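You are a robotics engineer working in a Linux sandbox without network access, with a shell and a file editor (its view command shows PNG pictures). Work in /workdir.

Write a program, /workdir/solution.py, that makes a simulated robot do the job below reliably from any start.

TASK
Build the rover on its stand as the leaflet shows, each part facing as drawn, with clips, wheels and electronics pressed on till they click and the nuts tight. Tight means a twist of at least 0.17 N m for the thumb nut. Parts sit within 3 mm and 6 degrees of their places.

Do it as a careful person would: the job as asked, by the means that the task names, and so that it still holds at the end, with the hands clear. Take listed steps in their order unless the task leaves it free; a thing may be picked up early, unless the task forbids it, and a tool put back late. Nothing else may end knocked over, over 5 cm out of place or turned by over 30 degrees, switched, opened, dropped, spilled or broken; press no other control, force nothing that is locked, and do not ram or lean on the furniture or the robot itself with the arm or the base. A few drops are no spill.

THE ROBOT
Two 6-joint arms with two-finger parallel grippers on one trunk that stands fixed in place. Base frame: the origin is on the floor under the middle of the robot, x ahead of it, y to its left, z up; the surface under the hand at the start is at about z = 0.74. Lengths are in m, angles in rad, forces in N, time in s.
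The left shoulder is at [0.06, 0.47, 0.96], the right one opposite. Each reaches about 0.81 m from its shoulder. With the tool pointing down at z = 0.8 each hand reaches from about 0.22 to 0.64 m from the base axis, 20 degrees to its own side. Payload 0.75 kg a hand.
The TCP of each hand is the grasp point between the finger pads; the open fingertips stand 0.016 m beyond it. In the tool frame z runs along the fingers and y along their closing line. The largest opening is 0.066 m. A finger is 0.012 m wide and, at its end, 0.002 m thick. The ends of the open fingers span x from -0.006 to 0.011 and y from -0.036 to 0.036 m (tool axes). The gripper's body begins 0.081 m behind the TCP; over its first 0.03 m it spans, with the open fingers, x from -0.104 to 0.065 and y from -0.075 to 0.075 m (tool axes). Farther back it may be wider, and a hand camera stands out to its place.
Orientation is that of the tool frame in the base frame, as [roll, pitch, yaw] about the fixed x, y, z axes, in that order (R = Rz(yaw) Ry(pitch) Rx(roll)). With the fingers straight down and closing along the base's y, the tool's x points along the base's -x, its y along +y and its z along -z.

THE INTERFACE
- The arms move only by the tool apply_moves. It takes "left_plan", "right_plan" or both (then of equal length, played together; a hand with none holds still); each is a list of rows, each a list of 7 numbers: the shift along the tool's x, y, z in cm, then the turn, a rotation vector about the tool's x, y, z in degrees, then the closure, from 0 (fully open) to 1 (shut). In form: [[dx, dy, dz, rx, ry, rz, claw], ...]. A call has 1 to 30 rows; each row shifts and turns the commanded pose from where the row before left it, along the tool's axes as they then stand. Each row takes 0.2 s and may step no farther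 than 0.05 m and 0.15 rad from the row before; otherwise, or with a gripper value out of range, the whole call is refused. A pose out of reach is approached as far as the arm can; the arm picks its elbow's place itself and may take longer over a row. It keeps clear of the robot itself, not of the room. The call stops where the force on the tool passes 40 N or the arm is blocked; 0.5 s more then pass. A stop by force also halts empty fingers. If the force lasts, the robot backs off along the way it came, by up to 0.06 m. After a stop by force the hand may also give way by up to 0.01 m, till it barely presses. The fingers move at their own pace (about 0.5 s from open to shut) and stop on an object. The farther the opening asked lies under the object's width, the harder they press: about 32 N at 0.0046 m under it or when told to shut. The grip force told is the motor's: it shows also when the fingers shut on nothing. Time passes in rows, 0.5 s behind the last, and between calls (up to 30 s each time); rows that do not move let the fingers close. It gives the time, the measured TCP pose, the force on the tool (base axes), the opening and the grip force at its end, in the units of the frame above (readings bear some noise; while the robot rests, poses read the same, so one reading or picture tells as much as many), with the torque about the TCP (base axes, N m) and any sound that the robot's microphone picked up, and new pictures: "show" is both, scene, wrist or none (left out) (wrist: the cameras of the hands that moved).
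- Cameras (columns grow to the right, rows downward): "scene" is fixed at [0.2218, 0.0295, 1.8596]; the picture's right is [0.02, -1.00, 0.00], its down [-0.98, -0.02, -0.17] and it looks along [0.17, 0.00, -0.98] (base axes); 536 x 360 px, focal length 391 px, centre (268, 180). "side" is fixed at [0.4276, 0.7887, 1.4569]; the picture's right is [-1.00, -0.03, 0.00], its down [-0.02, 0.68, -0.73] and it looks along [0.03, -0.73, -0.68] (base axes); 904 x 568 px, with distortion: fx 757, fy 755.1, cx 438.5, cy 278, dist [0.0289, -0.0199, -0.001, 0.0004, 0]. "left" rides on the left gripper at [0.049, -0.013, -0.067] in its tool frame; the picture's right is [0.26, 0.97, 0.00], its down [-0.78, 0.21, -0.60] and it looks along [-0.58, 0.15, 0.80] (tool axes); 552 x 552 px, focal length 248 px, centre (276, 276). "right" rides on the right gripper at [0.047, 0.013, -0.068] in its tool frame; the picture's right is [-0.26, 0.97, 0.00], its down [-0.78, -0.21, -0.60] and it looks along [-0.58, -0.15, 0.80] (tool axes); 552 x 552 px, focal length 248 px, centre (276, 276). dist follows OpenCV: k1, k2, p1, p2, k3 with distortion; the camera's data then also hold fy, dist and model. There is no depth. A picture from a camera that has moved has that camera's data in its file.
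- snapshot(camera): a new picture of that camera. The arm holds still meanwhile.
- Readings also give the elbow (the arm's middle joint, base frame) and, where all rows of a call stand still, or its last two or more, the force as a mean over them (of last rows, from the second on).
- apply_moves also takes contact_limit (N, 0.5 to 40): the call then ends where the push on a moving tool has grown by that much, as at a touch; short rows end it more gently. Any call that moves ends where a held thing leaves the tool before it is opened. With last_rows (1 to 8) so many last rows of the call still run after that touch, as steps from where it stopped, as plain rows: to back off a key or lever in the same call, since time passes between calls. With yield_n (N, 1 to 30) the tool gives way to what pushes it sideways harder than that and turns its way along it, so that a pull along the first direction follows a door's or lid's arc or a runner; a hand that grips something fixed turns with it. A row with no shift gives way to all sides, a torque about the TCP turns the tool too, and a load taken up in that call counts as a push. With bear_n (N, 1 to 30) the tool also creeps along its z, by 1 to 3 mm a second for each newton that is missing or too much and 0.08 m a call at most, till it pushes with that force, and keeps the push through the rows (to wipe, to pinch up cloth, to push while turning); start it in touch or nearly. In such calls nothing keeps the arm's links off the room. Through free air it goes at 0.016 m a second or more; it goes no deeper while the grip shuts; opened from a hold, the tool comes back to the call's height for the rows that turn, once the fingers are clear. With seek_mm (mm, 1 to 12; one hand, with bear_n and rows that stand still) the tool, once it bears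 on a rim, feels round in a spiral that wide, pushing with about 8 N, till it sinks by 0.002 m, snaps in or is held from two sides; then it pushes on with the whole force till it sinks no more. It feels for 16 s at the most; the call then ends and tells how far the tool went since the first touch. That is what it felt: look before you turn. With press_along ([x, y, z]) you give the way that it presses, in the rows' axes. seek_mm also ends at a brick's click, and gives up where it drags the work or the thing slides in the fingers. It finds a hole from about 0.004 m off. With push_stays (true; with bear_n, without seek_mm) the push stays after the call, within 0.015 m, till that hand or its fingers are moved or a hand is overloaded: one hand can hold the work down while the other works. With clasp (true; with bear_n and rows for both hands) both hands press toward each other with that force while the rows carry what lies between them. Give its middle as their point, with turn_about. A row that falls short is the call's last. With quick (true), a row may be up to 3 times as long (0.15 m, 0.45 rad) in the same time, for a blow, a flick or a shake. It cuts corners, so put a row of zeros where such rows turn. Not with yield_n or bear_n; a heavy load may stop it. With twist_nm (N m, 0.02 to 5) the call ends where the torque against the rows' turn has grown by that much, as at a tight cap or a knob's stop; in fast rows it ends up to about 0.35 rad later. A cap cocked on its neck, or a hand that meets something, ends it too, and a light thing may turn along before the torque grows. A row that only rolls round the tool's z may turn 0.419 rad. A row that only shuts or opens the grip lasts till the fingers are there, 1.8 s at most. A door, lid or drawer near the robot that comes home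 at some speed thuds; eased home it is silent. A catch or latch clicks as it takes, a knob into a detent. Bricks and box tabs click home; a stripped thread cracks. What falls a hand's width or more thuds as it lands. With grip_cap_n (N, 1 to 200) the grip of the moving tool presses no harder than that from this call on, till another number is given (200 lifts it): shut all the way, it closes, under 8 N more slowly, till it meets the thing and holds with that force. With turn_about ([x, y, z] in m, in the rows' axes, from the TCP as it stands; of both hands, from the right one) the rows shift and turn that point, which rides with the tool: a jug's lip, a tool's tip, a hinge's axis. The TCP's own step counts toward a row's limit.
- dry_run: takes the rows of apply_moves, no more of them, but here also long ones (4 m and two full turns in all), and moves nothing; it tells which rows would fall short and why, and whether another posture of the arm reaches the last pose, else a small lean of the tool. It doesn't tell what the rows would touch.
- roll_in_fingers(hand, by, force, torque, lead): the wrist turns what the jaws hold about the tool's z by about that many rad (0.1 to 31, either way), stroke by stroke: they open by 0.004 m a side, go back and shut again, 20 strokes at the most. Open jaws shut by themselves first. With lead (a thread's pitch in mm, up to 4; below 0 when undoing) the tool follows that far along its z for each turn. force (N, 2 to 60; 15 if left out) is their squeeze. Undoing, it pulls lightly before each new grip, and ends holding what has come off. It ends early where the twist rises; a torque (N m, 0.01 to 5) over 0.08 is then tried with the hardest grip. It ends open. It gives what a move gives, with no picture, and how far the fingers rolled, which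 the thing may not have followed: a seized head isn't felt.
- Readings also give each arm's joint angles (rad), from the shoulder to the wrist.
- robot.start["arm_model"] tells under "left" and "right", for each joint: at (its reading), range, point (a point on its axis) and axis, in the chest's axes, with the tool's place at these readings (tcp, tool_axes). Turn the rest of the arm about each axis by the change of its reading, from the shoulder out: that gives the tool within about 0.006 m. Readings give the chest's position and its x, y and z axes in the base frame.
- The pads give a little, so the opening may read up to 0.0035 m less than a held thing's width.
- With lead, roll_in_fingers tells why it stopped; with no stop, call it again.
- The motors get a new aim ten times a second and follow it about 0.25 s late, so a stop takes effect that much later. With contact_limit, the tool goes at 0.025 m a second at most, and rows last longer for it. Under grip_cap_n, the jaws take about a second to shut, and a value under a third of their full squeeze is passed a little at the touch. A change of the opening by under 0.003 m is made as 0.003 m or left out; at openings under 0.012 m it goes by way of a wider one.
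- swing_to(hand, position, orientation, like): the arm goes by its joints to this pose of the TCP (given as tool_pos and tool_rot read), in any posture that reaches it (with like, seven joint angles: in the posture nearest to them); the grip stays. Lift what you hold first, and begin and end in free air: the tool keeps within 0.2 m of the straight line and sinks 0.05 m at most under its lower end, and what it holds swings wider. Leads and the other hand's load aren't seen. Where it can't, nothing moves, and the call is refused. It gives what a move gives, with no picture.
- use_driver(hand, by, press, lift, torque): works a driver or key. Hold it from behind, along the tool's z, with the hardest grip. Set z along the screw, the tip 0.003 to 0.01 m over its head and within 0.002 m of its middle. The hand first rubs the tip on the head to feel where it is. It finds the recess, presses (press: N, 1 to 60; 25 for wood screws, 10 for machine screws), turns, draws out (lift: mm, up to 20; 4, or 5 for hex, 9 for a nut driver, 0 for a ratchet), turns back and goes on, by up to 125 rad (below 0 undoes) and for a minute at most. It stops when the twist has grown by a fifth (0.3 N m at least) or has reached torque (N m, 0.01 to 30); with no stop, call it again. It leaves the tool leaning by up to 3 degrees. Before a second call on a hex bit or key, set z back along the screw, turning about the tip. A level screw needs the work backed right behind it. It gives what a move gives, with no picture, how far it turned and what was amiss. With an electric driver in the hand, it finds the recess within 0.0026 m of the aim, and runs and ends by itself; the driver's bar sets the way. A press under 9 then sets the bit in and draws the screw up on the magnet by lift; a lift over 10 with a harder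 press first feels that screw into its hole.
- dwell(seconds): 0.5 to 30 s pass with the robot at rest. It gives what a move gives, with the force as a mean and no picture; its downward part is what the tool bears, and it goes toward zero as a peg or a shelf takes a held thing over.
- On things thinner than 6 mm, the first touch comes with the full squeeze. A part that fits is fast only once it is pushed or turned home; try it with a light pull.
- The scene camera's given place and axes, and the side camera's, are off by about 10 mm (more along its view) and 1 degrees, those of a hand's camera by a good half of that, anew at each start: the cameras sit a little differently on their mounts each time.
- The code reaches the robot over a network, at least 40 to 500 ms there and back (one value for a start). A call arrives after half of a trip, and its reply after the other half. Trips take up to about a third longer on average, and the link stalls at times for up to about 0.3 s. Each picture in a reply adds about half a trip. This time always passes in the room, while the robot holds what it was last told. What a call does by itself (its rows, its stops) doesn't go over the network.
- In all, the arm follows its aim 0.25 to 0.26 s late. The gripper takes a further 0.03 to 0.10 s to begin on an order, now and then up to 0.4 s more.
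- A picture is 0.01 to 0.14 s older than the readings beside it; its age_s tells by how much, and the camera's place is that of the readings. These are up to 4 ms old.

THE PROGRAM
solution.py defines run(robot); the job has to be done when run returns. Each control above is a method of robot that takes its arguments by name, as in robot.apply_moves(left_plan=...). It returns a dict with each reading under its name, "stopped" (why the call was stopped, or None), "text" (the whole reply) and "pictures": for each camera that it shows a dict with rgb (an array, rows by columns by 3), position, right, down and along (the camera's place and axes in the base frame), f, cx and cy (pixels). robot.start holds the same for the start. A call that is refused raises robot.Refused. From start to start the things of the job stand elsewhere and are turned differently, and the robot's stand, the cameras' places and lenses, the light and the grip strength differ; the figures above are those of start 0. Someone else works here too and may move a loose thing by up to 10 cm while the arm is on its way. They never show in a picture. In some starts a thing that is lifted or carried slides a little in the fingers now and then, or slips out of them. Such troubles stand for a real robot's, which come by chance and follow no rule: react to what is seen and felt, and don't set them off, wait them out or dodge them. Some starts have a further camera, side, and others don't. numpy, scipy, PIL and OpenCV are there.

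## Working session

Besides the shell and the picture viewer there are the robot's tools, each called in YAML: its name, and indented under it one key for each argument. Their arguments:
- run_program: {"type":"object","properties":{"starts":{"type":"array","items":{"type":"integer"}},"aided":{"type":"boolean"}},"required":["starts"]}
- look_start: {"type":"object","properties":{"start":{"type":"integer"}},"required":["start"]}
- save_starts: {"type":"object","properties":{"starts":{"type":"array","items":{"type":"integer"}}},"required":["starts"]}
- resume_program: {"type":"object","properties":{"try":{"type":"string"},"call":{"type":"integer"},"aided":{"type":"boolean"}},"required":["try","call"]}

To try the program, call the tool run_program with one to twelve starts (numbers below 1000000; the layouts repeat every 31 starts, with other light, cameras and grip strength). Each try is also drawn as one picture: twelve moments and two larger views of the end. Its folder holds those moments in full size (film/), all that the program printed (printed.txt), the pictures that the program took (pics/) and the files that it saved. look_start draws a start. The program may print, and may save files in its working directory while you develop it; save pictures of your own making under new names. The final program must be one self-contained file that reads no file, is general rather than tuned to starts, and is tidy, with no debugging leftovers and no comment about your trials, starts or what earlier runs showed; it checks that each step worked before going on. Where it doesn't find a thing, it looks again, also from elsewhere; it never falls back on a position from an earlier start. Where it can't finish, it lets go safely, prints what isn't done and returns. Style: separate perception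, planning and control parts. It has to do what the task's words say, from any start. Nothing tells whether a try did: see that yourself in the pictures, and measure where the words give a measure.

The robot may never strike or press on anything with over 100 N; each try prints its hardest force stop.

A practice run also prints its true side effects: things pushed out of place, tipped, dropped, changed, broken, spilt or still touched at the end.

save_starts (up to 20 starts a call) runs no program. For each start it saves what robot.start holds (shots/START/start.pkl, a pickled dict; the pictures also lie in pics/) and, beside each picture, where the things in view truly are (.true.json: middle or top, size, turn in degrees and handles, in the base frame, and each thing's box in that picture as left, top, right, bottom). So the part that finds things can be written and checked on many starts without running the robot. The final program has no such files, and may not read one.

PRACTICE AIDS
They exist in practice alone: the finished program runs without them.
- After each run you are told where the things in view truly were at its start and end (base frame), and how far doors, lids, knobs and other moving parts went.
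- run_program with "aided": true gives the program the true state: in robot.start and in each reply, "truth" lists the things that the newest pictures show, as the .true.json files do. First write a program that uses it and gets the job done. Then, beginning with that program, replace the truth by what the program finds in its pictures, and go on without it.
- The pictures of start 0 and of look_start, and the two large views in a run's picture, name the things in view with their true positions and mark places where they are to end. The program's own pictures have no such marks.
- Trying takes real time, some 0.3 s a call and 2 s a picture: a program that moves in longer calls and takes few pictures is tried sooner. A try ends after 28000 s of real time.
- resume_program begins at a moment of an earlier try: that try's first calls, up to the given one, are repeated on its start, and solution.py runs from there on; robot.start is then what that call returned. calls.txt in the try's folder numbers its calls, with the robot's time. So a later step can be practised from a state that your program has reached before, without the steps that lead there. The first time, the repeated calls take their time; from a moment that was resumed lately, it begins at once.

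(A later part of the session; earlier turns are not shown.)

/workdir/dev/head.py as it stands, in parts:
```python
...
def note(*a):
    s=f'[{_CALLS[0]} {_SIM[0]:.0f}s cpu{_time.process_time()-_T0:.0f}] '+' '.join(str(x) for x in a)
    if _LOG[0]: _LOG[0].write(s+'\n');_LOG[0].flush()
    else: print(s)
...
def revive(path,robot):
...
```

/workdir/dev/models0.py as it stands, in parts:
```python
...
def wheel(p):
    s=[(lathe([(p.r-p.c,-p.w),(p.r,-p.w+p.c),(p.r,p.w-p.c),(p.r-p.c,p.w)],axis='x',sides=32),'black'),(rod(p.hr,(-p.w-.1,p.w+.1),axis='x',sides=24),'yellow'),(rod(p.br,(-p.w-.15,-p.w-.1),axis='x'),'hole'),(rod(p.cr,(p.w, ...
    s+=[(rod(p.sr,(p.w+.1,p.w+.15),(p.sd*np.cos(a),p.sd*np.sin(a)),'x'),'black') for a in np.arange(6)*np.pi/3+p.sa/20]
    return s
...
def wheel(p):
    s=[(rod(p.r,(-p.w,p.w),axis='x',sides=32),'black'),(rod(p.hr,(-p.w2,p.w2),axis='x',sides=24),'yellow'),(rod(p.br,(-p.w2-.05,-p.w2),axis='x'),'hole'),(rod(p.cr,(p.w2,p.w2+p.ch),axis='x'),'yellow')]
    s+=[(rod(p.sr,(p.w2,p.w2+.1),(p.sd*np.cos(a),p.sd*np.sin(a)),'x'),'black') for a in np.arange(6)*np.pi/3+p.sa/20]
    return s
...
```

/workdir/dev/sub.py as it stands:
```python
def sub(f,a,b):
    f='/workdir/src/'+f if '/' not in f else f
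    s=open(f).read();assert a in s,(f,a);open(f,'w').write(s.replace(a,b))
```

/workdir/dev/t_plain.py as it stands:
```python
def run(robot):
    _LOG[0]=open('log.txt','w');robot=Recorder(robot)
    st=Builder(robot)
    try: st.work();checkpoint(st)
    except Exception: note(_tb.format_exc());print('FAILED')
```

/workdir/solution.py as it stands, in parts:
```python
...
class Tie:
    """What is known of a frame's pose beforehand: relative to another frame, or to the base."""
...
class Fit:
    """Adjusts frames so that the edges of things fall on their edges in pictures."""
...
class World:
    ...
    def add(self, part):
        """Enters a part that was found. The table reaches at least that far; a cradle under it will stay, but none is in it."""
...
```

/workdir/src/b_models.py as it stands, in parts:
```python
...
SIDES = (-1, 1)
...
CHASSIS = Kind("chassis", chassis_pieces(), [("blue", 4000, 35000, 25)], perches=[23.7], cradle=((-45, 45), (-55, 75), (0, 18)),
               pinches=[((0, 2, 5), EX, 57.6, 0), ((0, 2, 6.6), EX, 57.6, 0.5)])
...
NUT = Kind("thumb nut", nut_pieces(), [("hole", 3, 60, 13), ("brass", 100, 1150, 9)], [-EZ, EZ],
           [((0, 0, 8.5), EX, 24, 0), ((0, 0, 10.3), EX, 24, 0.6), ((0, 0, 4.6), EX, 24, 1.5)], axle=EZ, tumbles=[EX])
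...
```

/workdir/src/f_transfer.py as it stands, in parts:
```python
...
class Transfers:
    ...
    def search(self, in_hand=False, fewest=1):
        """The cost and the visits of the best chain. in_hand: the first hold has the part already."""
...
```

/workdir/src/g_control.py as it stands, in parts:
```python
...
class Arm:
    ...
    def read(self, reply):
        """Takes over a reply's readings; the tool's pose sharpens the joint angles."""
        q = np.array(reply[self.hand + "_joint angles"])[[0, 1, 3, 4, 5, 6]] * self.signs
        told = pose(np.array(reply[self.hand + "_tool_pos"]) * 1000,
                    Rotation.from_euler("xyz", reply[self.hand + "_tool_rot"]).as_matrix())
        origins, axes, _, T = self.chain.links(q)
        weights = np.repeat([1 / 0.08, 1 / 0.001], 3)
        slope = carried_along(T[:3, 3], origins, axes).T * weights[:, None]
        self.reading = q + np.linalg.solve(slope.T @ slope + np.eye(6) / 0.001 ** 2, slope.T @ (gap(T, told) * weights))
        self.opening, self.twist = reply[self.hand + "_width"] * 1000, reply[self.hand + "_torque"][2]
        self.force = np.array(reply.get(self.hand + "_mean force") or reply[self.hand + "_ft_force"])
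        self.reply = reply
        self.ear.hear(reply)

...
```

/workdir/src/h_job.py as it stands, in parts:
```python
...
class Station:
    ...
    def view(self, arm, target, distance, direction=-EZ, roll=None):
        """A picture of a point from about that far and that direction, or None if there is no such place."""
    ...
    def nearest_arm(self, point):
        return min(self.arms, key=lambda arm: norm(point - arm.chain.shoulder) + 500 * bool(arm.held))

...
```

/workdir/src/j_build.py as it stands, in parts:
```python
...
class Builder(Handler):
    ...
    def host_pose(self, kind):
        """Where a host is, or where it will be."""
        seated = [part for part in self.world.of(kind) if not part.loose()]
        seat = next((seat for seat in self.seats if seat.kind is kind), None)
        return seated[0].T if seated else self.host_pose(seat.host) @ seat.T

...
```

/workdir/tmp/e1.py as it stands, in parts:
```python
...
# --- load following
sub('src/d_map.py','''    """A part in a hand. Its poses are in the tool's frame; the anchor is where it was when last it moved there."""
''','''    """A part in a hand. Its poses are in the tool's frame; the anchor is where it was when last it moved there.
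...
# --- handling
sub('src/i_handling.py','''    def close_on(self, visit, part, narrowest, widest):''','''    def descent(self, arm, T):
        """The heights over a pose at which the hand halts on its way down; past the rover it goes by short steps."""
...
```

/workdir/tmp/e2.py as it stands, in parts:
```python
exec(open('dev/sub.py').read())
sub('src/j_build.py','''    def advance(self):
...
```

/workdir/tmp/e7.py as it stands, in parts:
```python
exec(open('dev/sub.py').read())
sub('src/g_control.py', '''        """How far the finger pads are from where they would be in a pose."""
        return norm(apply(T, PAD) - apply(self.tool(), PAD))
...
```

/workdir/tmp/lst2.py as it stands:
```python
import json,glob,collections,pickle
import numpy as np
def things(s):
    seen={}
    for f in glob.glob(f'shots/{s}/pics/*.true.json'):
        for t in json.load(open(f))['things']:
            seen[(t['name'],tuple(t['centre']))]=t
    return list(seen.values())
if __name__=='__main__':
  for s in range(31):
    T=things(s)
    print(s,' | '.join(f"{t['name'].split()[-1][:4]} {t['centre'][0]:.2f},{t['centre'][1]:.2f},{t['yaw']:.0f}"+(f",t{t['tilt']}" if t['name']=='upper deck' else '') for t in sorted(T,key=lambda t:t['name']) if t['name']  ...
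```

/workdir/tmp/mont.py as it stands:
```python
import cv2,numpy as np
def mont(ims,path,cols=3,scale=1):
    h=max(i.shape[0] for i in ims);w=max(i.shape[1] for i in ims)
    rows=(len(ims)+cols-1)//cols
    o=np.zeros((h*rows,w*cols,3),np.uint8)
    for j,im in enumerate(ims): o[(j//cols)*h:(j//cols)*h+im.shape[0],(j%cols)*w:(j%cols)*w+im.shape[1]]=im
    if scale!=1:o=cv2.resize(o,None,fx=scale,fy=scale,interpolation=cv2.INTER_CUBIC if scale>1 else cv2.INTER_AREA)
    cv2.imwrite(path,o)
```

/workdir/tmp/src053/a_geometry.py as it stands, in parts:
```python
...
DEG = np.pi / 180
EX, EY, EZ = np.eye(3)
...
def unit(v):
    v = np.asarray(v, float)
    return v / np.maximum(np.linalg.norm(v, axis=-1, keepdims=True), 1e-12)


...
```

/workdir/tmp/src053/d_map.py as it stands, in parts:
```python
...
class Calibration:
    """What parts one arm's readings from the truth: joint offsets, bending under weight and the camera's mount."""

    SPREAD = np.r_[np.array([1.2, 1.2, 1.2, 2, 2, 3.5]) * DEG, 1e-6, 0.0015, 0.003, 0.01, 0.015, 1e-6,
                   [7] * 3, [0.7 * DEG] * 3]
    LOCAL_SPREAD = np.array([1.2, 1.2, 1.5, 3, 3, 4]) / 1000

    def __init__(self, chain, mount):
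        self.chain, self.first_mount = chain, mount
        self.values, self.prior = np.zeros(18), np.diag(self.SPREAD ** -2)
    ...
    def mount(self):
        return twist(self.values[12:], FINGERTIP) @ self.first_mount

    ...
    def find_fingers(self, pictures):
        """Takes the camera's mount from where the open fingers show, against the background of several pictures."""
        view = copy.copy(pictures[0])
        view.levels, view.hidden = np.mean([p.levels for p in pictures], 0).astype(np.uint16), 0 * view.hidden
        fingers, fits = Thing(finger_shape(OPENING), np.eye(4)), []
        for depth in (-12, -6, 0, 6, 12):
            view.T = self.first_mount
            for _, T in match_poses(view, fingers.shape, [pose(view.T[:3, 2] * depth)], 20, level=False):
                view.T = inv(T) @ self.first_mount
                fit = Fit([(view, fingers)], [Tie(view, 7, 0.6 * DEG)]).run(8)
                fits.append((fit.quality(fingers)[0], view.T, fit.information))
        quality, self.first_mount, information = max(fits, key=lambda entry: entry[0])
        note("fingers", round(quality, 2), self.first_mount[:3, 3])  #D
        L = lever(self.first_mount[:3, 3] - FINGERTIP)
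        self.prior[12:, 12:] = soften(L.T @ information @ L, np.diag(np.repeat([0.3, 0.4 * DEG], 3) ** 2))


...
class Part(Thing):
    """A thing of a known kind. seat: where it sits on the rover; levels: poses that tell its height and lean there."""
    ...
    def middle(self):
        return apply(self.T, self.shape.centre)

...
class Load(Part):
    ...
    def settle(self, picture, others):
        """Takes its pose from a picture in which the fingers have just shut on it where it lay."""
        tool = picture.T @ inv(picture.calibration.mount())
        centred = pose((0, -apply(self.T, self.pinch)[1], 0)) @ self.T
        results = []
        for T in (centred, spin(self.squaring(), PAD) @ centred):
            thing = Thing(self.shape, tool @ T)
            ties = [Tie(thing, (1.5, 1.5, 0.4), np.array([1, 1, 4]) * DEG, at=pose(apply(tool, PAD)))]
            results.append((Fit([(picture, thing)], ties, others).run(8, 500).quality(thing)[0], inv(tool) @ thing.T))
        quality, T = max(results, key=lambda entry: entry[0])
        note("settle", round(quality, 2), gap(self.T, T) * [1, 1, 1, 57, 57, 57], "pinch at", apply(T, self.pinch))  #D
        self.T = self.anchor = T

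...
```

```bash
cd /workdir; export OMP_NUM_THREADS=1 OPENBLAS_NUM_THREADS=1; grep -a "observe" runs/053_start567/log.txt | awk '{n=substr($1,2)+0; if(n>=860&&n<=912) print}' | sed -E 's/ [0-9]+s cpu[0-9]+\]/]/' | grep -o "^\[[0-9]*\]\|\*thumb[^ ]*\|low .*local" | tr '\n' ' ' | sed 's/local /\n/g'; cat > tmp/q4.py <<'E'
exec(open('dev/lib.py').read())
import re
for d in sorted(glob.glob('runs/05[23]_*')):
    L=open(d+'/log.txt',errors='ignore').read()
    n=re.search(r'\[(\d+) [^\]]*\] checkpoint 13\n',L).group(1)
    st=revive(f'{d}/state{n}.pkl',None)
    st.go=lambda arm,q,**k: None
    out=[]
    for seat in st.seats[13:17]:
        part=Part(NUT,st.host_pose(CHASSIS)@seat.T,seat)
        arm=st.nearest_arm(part.middle());arm.picture=lambda: 1;arm.set_opening=lambda *a,**k:None
        r=[st.view(arm,part.middle(),100+1.5*part.shape.radius)]
        outward = unit((part.middle() - arm.chain.shoulder) * [1, 1, 0])
        r+=[st.view(arm, part.middle(), 140, unit(0.5 * outward + 0.6 * side * np.cross(EZ, outward) - EZ)) for side in SIDES]
        out.append(sum(x is not None for x in r))
    print(d[5:],out,end=' | ')
E
time python3 tmp/q4.py 2>&1 | tail -30
```

```text
[860] *thumb:0.61(-0.5,0.1,2.7) low [('chass', 0.38)] 
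[866] *thumb:0.18(-0.5,0.1,2.7) low [('chass', 0.26), ('thumb', 0.18)] 
[872] *thumb:0.09(-0.5,0.1,2.7) low [('chass', 0.21), ('thumb', 0.09)] 
[879] *thumb:0.10(-0.5,0.1,2.7) low [('chass', 0.25), ('thumb', 0.1)] 
[885] *thumb:0.11(-0.5,0.1,2.7) low [('chass', 0.21), ('thumb', 0.11)] 
[891] *thumb:0.14(-0.5,0.1,2.7) low [('chass', 0.19), ('thumb', 0.14)] 
[897] *thumb:0.13(-0.5,0.1,2.7) low [('chass', 0.2), ('thumb', 0.13)] 
[903] *thumb:0.15(-0.5,0.1,2.7) low [('chass', 0.29), ('thumb', 0.15)] 
[909] *thumb:0.10(-0.5,0.1,2.7) low [('chass', 0.18), ('thumb', 0.1)] 
052_start527 [3, 3, 3, 3] | 052_start528 [3, 3, 3, 3] | 052_start539 [3, 3, 3, 3] | 052_start540 [3, 3, 3, 3] | 052_start541 [3, 3, 3, 3] | 052_start543 [3, 3, 3, 3] | 052_start544 [3, 3, 3, 3] | 052_start548 [3, 3, 3, 3] | 052_start550 [3, 3, 3, 3] | 052_start552 [3, 3, 3, 3] | 052_start553 [3, 3, 3, 3] | 052_start554 [3, 3, 3, 3] | 053_start560 [3, 3, 3, 3] | 053_start561 [3, 3, 3, 3] | 053_start562 [3, 3, 3, 3] | 053_start563 [3, 3, 3, 3] | 053_start564 [3, 3, 3, 3] | 053_start565 [3, 3, 3, 3] | 053_start566 [3, 3, 3, 3] | 053_start567 [3, 3, 3, 3] | 053_start568 [3, 3, 3, 3] | 053_start569 [3, 3, 3, 3] | 053_start573 [3, 3, 3, 3] | 053_start576 [3, 3, 3, 3] | 
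real	0m4.016s
user	0m3.608s
sys	0m0.100s
```

```bash
cd /workdir; grep -a "observe\|reached\|turn " runs/053_start567/log.txt | awk '{n=substr($1,2)+0; if(n>=697&&n<=912) print}' | sed -E 's/ [0-9]+s cpu[0-9]+\]/]/; s/  +/ /g; s/observe.*(\*thumb[^ ]*).*local/\1/' | cut -c1-75 | paste - - - | head -40; python3 tmp/lk.py 053:567 702,726,860,866,885,909 "(76,40,476,440,1.2,3)"
```

```text
[697] observe peg p:0.72(-3.4,-0.2,3.7) wheel:0.75(-1.0,-0.3,0.6) thumb:0.6	[700] *thumb:0.63(-0.2,0.4,-0.4) [ 0.7 0.31 0.26 0.6 -0.02 -0.3 ]	[702] *thumb:0.68(0.0,0.2,-0.9) [ 0.81 0.68 0.52 0.21 -0.64 -1.18]
[704] reached [-0.42 -0.03 0.87]	[706] turn 1.1 False 0 8 [1.24 1.45 0.36] 22.8 -0.02	[708] *thumb:0.66(0.5,-0.1,-0.8) [ 0.79 0.8 0.45 0.09 -1.26 -1.54]
[710] reached [ 0.18 -0.68 1.56]	[712] turn 2.2 False 0 8 [1.53 1.17 0.92] 22.8 0.0	[714] *thumb:0.64(0.8,-0.2,-0.7) [ 0.77 0.81 0.33 0.2 -2.05 -0.92]
[716] reached [ 0.1 -0.58 2.93]	[718] turn 3.4 False 0 8 [1.17 1. 2.57] 22.8 0.03	[720] *thumb:0.65(0.9,-0.5,-0.5) [ 0.67 0.86 0.18 0.45 -2.77 -0.46]
[722] reached [ 0.31 0.83 -1.27]	[724] turn 4.5 False 0 8 [ 0.44 2.53 -1.4 ] 22.8 -0.05	[726] *thumb:0.65(-0.6,0.7,-0.3) [ 0.91 0.79 0.6 0.27 -0.99 -1.22]
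[728] reached [ 0.52 -2.05 5.66]	[732] *thumb:0.62(-0.9,0.5,0.3) [ 0.87 0.5 0.48 0.85 -0.51 -2.41]	[734] *thumb:0.63(-0.6,0.3,-0.0) [ 0.65 0.46 0.53 0.76 -0.41 -2.93]
[736] reached [ 0.83 -1.73 5.02]	[738] turn 5.6 False 0 8 [1.04 0.11 4.48] 22.8 -0.01	[740] *thumb:0.63(-0.6,-0.1,0.2) [ 0.51 0.43 0.44 0.7 -0.91 -2.48]
[742] reached [ 0.28 -0.45 0.86]	[744] turn 6.7 False 0 8 [0.42 1.13 0.75] 22.4 0.0	[746] *thumb:0.64(-0.4,0.5,0.1) [ 0.71 0.38 0.5 0.72 -0.59 -2.55]
[748] reached [ 0.56 -0.31 3.24]	[750] turn 7.8 False 0 8 [0.61 0.47 2.62] 22.4 0.0	[752] *thumb:0.63(-0.7,0.2,0.4) [ 0.6 0.31 0.45 0.63 -0.63 -2.67]
[754] reached [-1.37 0.73 -1.73]	[756] turn 8.9 False 0 8 [ 0.18 1.57 -0.71] 22.4 -0.01	[758] *thumb:0.68(-0.4,0.0,0.3) [ 0.45 0.24 0.42 0.5 -0.5 -2.84]
[760] reached [-0.56 -0.27 0.1 ]	[762] turn 10.1 False 0 8 [0.77 1.31 0.68] 22.4 0.1	[764] *thumb:0.66(-0.0,-0.4,0.5) [ 0.21 0.1 0.26 0.49 -0.54 -2.33]
[766] reached [ 0.86 0. -1.09]	[768] turn 11.2 False 0 8 [-0.12 2.14 -1.21] 22.4 0.02	[770] *thumb:0.68(-0.8,0.4,0.8) [ 0.43 -0.08 0.34 0.63 0.36 -2.48]
[772] reached [-0.62 0.66 -1.08]	[774] turn 12.3 False 0 8 [ 0.38 1.74 -0.42] 22.4 0.02	[776] *thumb:0.67(-0.1,0.2,0.9) [ 0.44 -0.22 0.18 0.94 0.27 -2.27]
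[778] reached [-0.24 -0.39 -0.18]	[780] turn 13.4 False 0 8 [0.38 0.91 0.64] 22.8 0.02	[782] *thumb:0.66(-0.4,0.4,0.9) [ 0.43 -0.25 0.2 0.89 0.63 -2.54]
[784] reached [ 0.6 -1.02 2.94]	[786] turn 14.5 False 0 8 [0.48 0.48 2.83] 22.8 0.0	[788] *thumb:0.66(-0.3,0.2,1.0) [ 0.29 -0.27 0.21 0.67 0.67 -2.64]
[790] reached [ 0.78 -0.6 1.8 ]	[792] turn 15.6 False 0 8 [0.27 0.68 1.74] 22.8 -0.08	[794] *thumb:0.65(-0.6,0.5,1.4) [ 0.48 -0.37 0.19 1.06 1.03 -2.69]
[796] reached [-1.52 0.71 -1.5 ]	[798] turn 16.8 False 0 8 [ 0.27 2.03 -1.14] 22.8 0.05	[800] *thumb:0.65(-0.0,-0.1,1.4) [ 0.39 -0.35 0.11 1.2 0.62 -2.14]
[802] reached [ 0.52 -1.52 3.67]	[804] turn 17.9 False 0 8 [0.69 0.6 3.71] 22.4 0.03	[806] *thumb:0.65(-0.5,0.4,1.3) [ 0.48 -0.26 0.21 0.85 0.9 -2.4 ]
[808] reached [ 0.67 -0.3 0.08]	[810] turn 19.0 False 0 8 [0.43 0.84 0.25] 22.4 -0.03	[812] *thumb:0.63(-0.4,0.3,1.9) [ 0.61 -0.45 0.02 1.12 0.64 -2.12]
[814] reached [-0.47 -1.38 2.58]	[816] turn 20.1 False 0 8 [1.02 0.36 2.78] 22.4 0.03	[818] *thumb:0.62(0.2,-0.4,1.8) [ 0.5 -0.32 -0.05 1.07 -0.09 -1.34]
[820] reached [-0.04 -1.26 1.15]	[822] turn 21.2 False 0 8 [0.3 1.2 1.43] 22.4 -0.01	[824] *thumb:0.64(-0.6,0.3,2.1) [ 0.57 -0.4 -0.06 0.84 0.31 -1.97]
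[826] reached [-0.64 0.61 -1.02]	[828] turn 22.3 False 0 8 [ 0.21 1.44 -0.66] 22.8 0.03	[830] *thumb:0.61(-0.4,-0.0,2.2) [ 0.59 -0.39 -0.09 0.91 0.44 -1.9 ]
[832] reached [ 0.72 -1.38 2.99]	[834] turn 23.5 False 0 8 [0.36 0.57 2.74] 22.4 0.0	[836] *thumb:0.60(-0.4,0.1,2.1) [ 0.71 -0.25 -0.07 0.81 -0.12 -1.5 ]
[838] reached [-1.1 0.12 -1.18]	[840] turn 24.6 False 0 8 [ 0.55 1.32 -0.55] 22.8 -0.04	[842] *thumb:0.61(-0.2,-0.2,2.4) [ 0.65 -0.22 -0.21 0.75 -0.19 -1.97]
[844] reached [ 0.79 0.97 -1.03]	[846] turn 25.7 False 0 8 [ 0.54 0.74 -0.47] 22.8 -0.04	[848] *thumb:0.61(-0.6,0.3,2.5) [ 0.69 -0.53 -0.33 0.23 0.5 -1.87]
[850] reached [-0.78 -0.94 0.58]	[852] turn 26.8 False 0 8 [0.78 0.49 0.96] 22.8 -0.04	[854] *thumb:0.58(0.1,-0.7,2.6) [ 0.4 -0.36 -0.3 0.19 -0.04 -0.97]
[856] reached [-0.06 0.35 -0.78]	[858] turn 27.9 False 0 8 [ 0.34 1.18 -0.29] 22.4 -0.01	[860] *thumb:0.61(-0.5,0.1,2.7) [ 0.52 -0.33 -0.26 0.14 0.56 -1.52]
[862] reached [-1.17 -1.15 -0.04]	[864] turn 29.0 False 0 8 [0.57 1.2 0.39] 22.4 0.0	[866] *thumb:0.18(-0.5,0.1,2.7) [ 0.47 -0.39 -0.33 0.13 0.53 -1.33]
[868] reached [-1.51 -1.02 -0.96]	[870] turn 30.2 False 0 8 [ 0.73 1.86 -0.46] 22.4 -0.01	[872] *thumb:0.09(-0.5,0.1,2.7) [ 0.4 -0.38 -0.35 0.09 0.33 -1.15]
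[874] reached [ 0.8 2.7 -4.95]	[877] turn 31.3 False 0 8 [-0.14 2.14 -3.1 ] 22.4 -0.02	[879] *thumb:0.10(-0.5,0.1,2.7) [ 0.47 -0.43 -0.35 0.04 0.98 -2.14]
[881] reached [-0.94 -1.69 1.9 ]	[883] turn 32.4 False 0 8 [0.86 1.63 1.79] 22.4 0.0	[885] *thumb:0.11(-0.5,0.1,2.7) [ 0.67 -0.4 -0.45 0.59 0.94 -2.55]
[887] reached [ 0.12 -0.91 1.76]	[889] turn 33.5 False 0 8 [1.05 0.57 1.55] 22.4 0.06	[891] *thumb:0.14(-0.5,0.1,2.7) [ 0.71 -0.21 -0.42 0.67 0.76 -2.49]
[893] reached [-0.22 -1.3 1.08]	[895] turn 34.6 False 0 8 [0.1 2.01 1.31] 22.4 0.05	[897] *thumb:0.13(-0.5,0.1,2.7) [ 0.59 -0.28 -0.46 0.61 1.12 -2.83]
[899] reached [-0.43 0.77 -1.76]	[901] turn 35.7 False 0 8 [ 0.12 1.58 -1.28] 22.4 -0.01	[903] *thumb:0.15(-0.5,0.1,2.7) [ 0.48 -0.36 -0.52 0.59 1.21 -2.91]
[905] reached [-0.7 -1.07 1.19]	[907] turn 36.9 False 0 8 [0.5 1.72 1.31] 22.4 0.05	[909] *thumb:0.10(-0.5,0.1,2.7) [ 0.4 -0.29 -0.48 0.65 1.21 -2.8 ]
[911] reached [-0.09 2.35 -6.26]		
```

View /workdir/tmp/a.png

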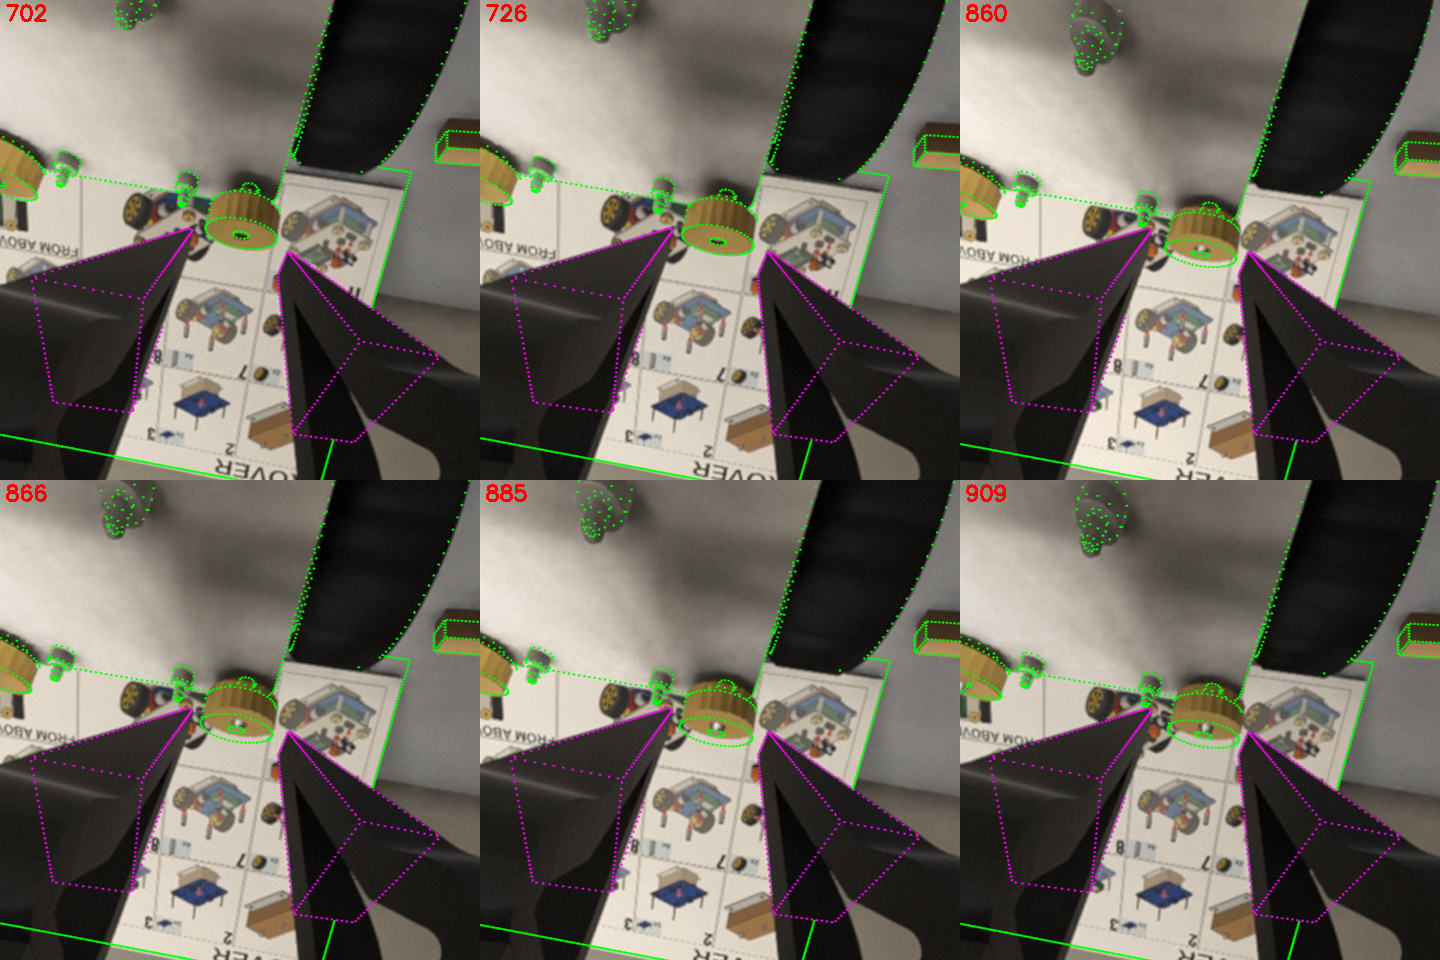

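```bash
cd /workdir; cat build.sh; ./build.sh; wc solution.py; python3 - <<'E'
import ast,re,collections,builtins
src=open('solution.py').read();t=ast.parse(src)
print('long',[(i+1,len(l)) for i,l in enumerate(src.splitlines()) if len(l)>132])
print('debug',[(i+1,l.strip()[:90]) for i,l in enumerate(src.splitlines()) if re.search(r'note\(|note_|checkpoint|#D|open\(|pickle|truth|print\(',l)])
print('comments',[l.strip()[:110] for l in src.splitlines() if '#' in l and '====' not in l])
used=collections.Counter(re.findall(r'[A-Za-z_]\w*',src))
defs=set()
for n in ast.walk(t):
    if isinstance(n,(ast.FunctionDef,ast.ClassDef)): defs.add(n.name)
    if isinstance(n,ast.Name) and isinstance(n.ctx,ast.Store): defs.add(n.id)
    if isinstance(n,ast.Attribute) and isinstance(n.ctx,ast.Store): defs.add(n.attr)
    if isinstance(n,ast.arg): defs.add(n.arg)
    if isinstance(n,ast.alias): defs.add((n.asname or n.name).split('.')[0])
    if isinstance(n,ast.ExceptHandler) and n.name: defs.add(n.name)
print('once',sorted(d for d in defs if used[d]==1))
print('undefined',sorted({n.id for n in ast.walk(t) if isinstance(n,ast.Name) and n.id not in defs and not hasattr(builtins,n.id)}))
# per-function unused locals / undefined names
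glob={n.name for n in t.body if isinstance(n,(ast.FunctionDef,ast.ClassDef))}|{x.id for n in t.body if isinstance(n,ast.Assign) for x in ast.walk(n) if isinstance(x,ast.Name) and isinstance(x.ctx,ast.Store)}|{(a.asname or a.name).split('.')[0] for n in t.body if isinstance(n,(ast.Import,ast.ImportFrom)) for a in n.names}
fs=[n for n in t.body if isinstance(n,ast.FunctionDef)]+[m for n in t.body if isinstance(n,ast.ClassDef) for m in n.body if isinstance(m,ast.FunctionDef)]
for f in fs:
    st={x.id for x in ast.walk(f) if isinstance(x,ast.Name) and isinstance(x.ctx,ast.Store)}|{x.arg for x in ast.walk(f) if isinstance(x,ast.arg)}|{x.name for x in ast.walk(f) if isinstance(x,(ast.FunctionDef,ast.ExceptHandler)) and x is not f and x.name}
    ld={x.id for x in ast.walk(f) if isinstance(x,ast.Name) and isinstance(x.ctx,ast.Load)}
    u=st-ld-{'_','self'};m={x for x in ld-st-glob if not hasattr(builtins,x)}
    if u or m: print(f.name,'unused',u,'missing',m)
attrs={n.attr for n in ast.walk(t) if isinstance(n,ast.Attribute) and isinstance(n.ctx,ast.Load)}
print('attr never read',sorted({n.attr for n in ast.walk(t) if isinstance(n,ast.Attribute) and isinstance(n.ctx,ast.Store)}-attrs))
E
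sed -n 1,32p solution.py
```

```text
#!/bin/bash
# build.sh TAIL  -> dev build ; build.sh -> final build
cd /workdir
if [ -n "$1" ]; then cat src/*.py dev/head.py "$@" > solution.py; else cat src/*.py | grep -v '  #D$' > solution.py; fi
python3 -c "import ast;ast.parse(open('solution.py').read())"
  3153  19966 164533 solution.py
long [(2454, 135), (2716, 133)]
debug [(1010, '"""What parts one arm\'s readings from the truth: joint offsets, bending under weight and t'), (3113, 'print(f"Trouble: {trouble}")'), (3146, 'print(f"Giving up: {wreck}")'), (3149, 'print("Not done: " + ", ".join(undone) if undone else "The rover is built.")')]
comments ['# Geometry', "# Models of the kit. The rover's frame: x across, y to the rear, z up from the chassis plate.", '# Model of the robot', '# Perception: pictures, and models fitted to them', '# hue and its spread in degrees, and the saturations between which the colour becomes certain', "# Perception: the map of the table, and the arms' calibration against it", '# Perception: finding things', '# Planning: room around the hand, routes and viewpoints', '# Planning: grasps, and chains of transfers that bring a part to its seat', '# Control: one arm', '# The job']
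once []
undefined []
find_fingers unused {'quality'} missing set()
settle unused {'quality'} missing set()
attr never read ['force', 'pieces']
"""Builds the rover kit on its stand.

Lengths are in mm and angles in rad; poses are 4 x 4 matrices in the robot's base frame.
Parts: geometry, models of the kit, perception, planning, control, and the job itself.
"""
import collections
import contextlib
import copy
import functools
import itertools

import cv2
import numpy as np
from scipy.spatial import ConvexHull
from scipy.spatial.transform import Rotation

# ======================================================================================
# Geometry
# ======================================================================================

DEG = np.pi / 180
EX, EY, EZ = np.eye(3)
TABLE_Z = 740.0


def norm(v):
    return float(np.linalg.norm(v))


def unit(v):
    v = np.asarray(v, float)
    return v / np.maximum(np.linalg.norm(v, axis=-1, keepdims=True), 1e-12)
```

```bash
cd /workdir; grep -n "\.pieces" src/*.py dev/head.py | cut -c1-160; sed -n '2454p;2716p' solution.py; python3 - <<'E'
exec(open('dev/sub.py').read())
sub('src/g_control.py','''or reply[self.hand + "_ft_force"])
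''','''or reply[self.hand + "_ft_force"])  #D
''')
d='src/d_map.py'
sub(d,'quality, self.first_mount, information = max(fits','_, self.first_mount, information = max(fits')
sub(d,'note("fingers", round(quality, 2),','note("fingers", round(_, 2),')
sub(d,'''        quality, T = max(results, key=lambda entry: entry[0])
        note("settle", round(quality, 2),''','''        _, T = max(results, key=lambda entry: entry[0])
        note("settle", round(_, 2),''')
sub(d,'''"""What parts one arm's readings from the truth: joint offsets, bending under weight and the camera's mount."""''','''"""The errors in one arm's readings: joint offsets, bending under weight and the camera's mount."""''')
E
```

```text
src/a_geometry.py:164:        self.pieces, self.solids = pieces, [Solid(corners, material) for corners, material in pieces]
        sides = sorted((k * wheel.T[:3, 0] * [1, 1, 0] for k in SIDES), key=lambda side: side @ (near.chain.shoulder - wheel.middle()))
            fit = Fit([(picture, trial) for picture in pictures], [Tie(trial, reach / 2, reach * 0.6 * DEG)], others).run(reach, 400)
```

```bash
cd /workdir; python3 - <<'E'
exec(open('dev/sub.py').read())
sub('src/a_geometry.py','self.pieces, self.solids = pieces, [Solid','self.solids = [Solid')
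sub('src/h_job.py','''        sides = sorted((k * wheel.T[:3, 0] * [1, 1, 0] for k in SIDES), key=lambda side: side @ (near.chain.shoulder - wheel.middle()))
''','''        axle = wheel.T[:3, 0] * [1, 1, 0]
        sides = sorted((k * axle for k in SIDES), key=lambda side: side @ (near.chain.shoulder - wheel.middle()))
''')
sub('src/i_handling.py','''            fit = Fit([(picture, trial) for picture in pictures], [Tie(trial, reach / 2, reach * 0.6 * DEG)], others).run(reach, 400)
''','''            tie = Tie(trial, reach / 2, reach * 0.6 * DEG)
            fit = Fit([(picture, trial) for picture in pictures], [tie], others).run(reach, 400)
''')
E
./build.sh; cp solution.py tmp/final_a.py; export OMP_NUM_THREADS=1 OPENBLAS_NUM_THREADS=1; cat > tmp/q5.py <<'E'
import sys,pickle,cv2,numpy as np
ns={};exec(open('/workdir/tmp/final_a.py').read(),ns)
h={'np':np,'cv2':cv2};exec(open('/workdir/dev/head.py').read(),h)
R=h['Replay']('/workdir/runs/053_start562');R.tape=R.tape[:130]
try: ns['run'](R)
except h['Replay'].End: print('replayed to',R.k)
E
time python3 tmp/q5.py 2>&1 | tail -5; ./build.sh dev/t_plain.py; rm -rf tmp/src055; cp -r src tmp/src055
```

```text
replayed to 130
real	0m46.203s
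user	0m45.249s
sys	0m0.728s
```

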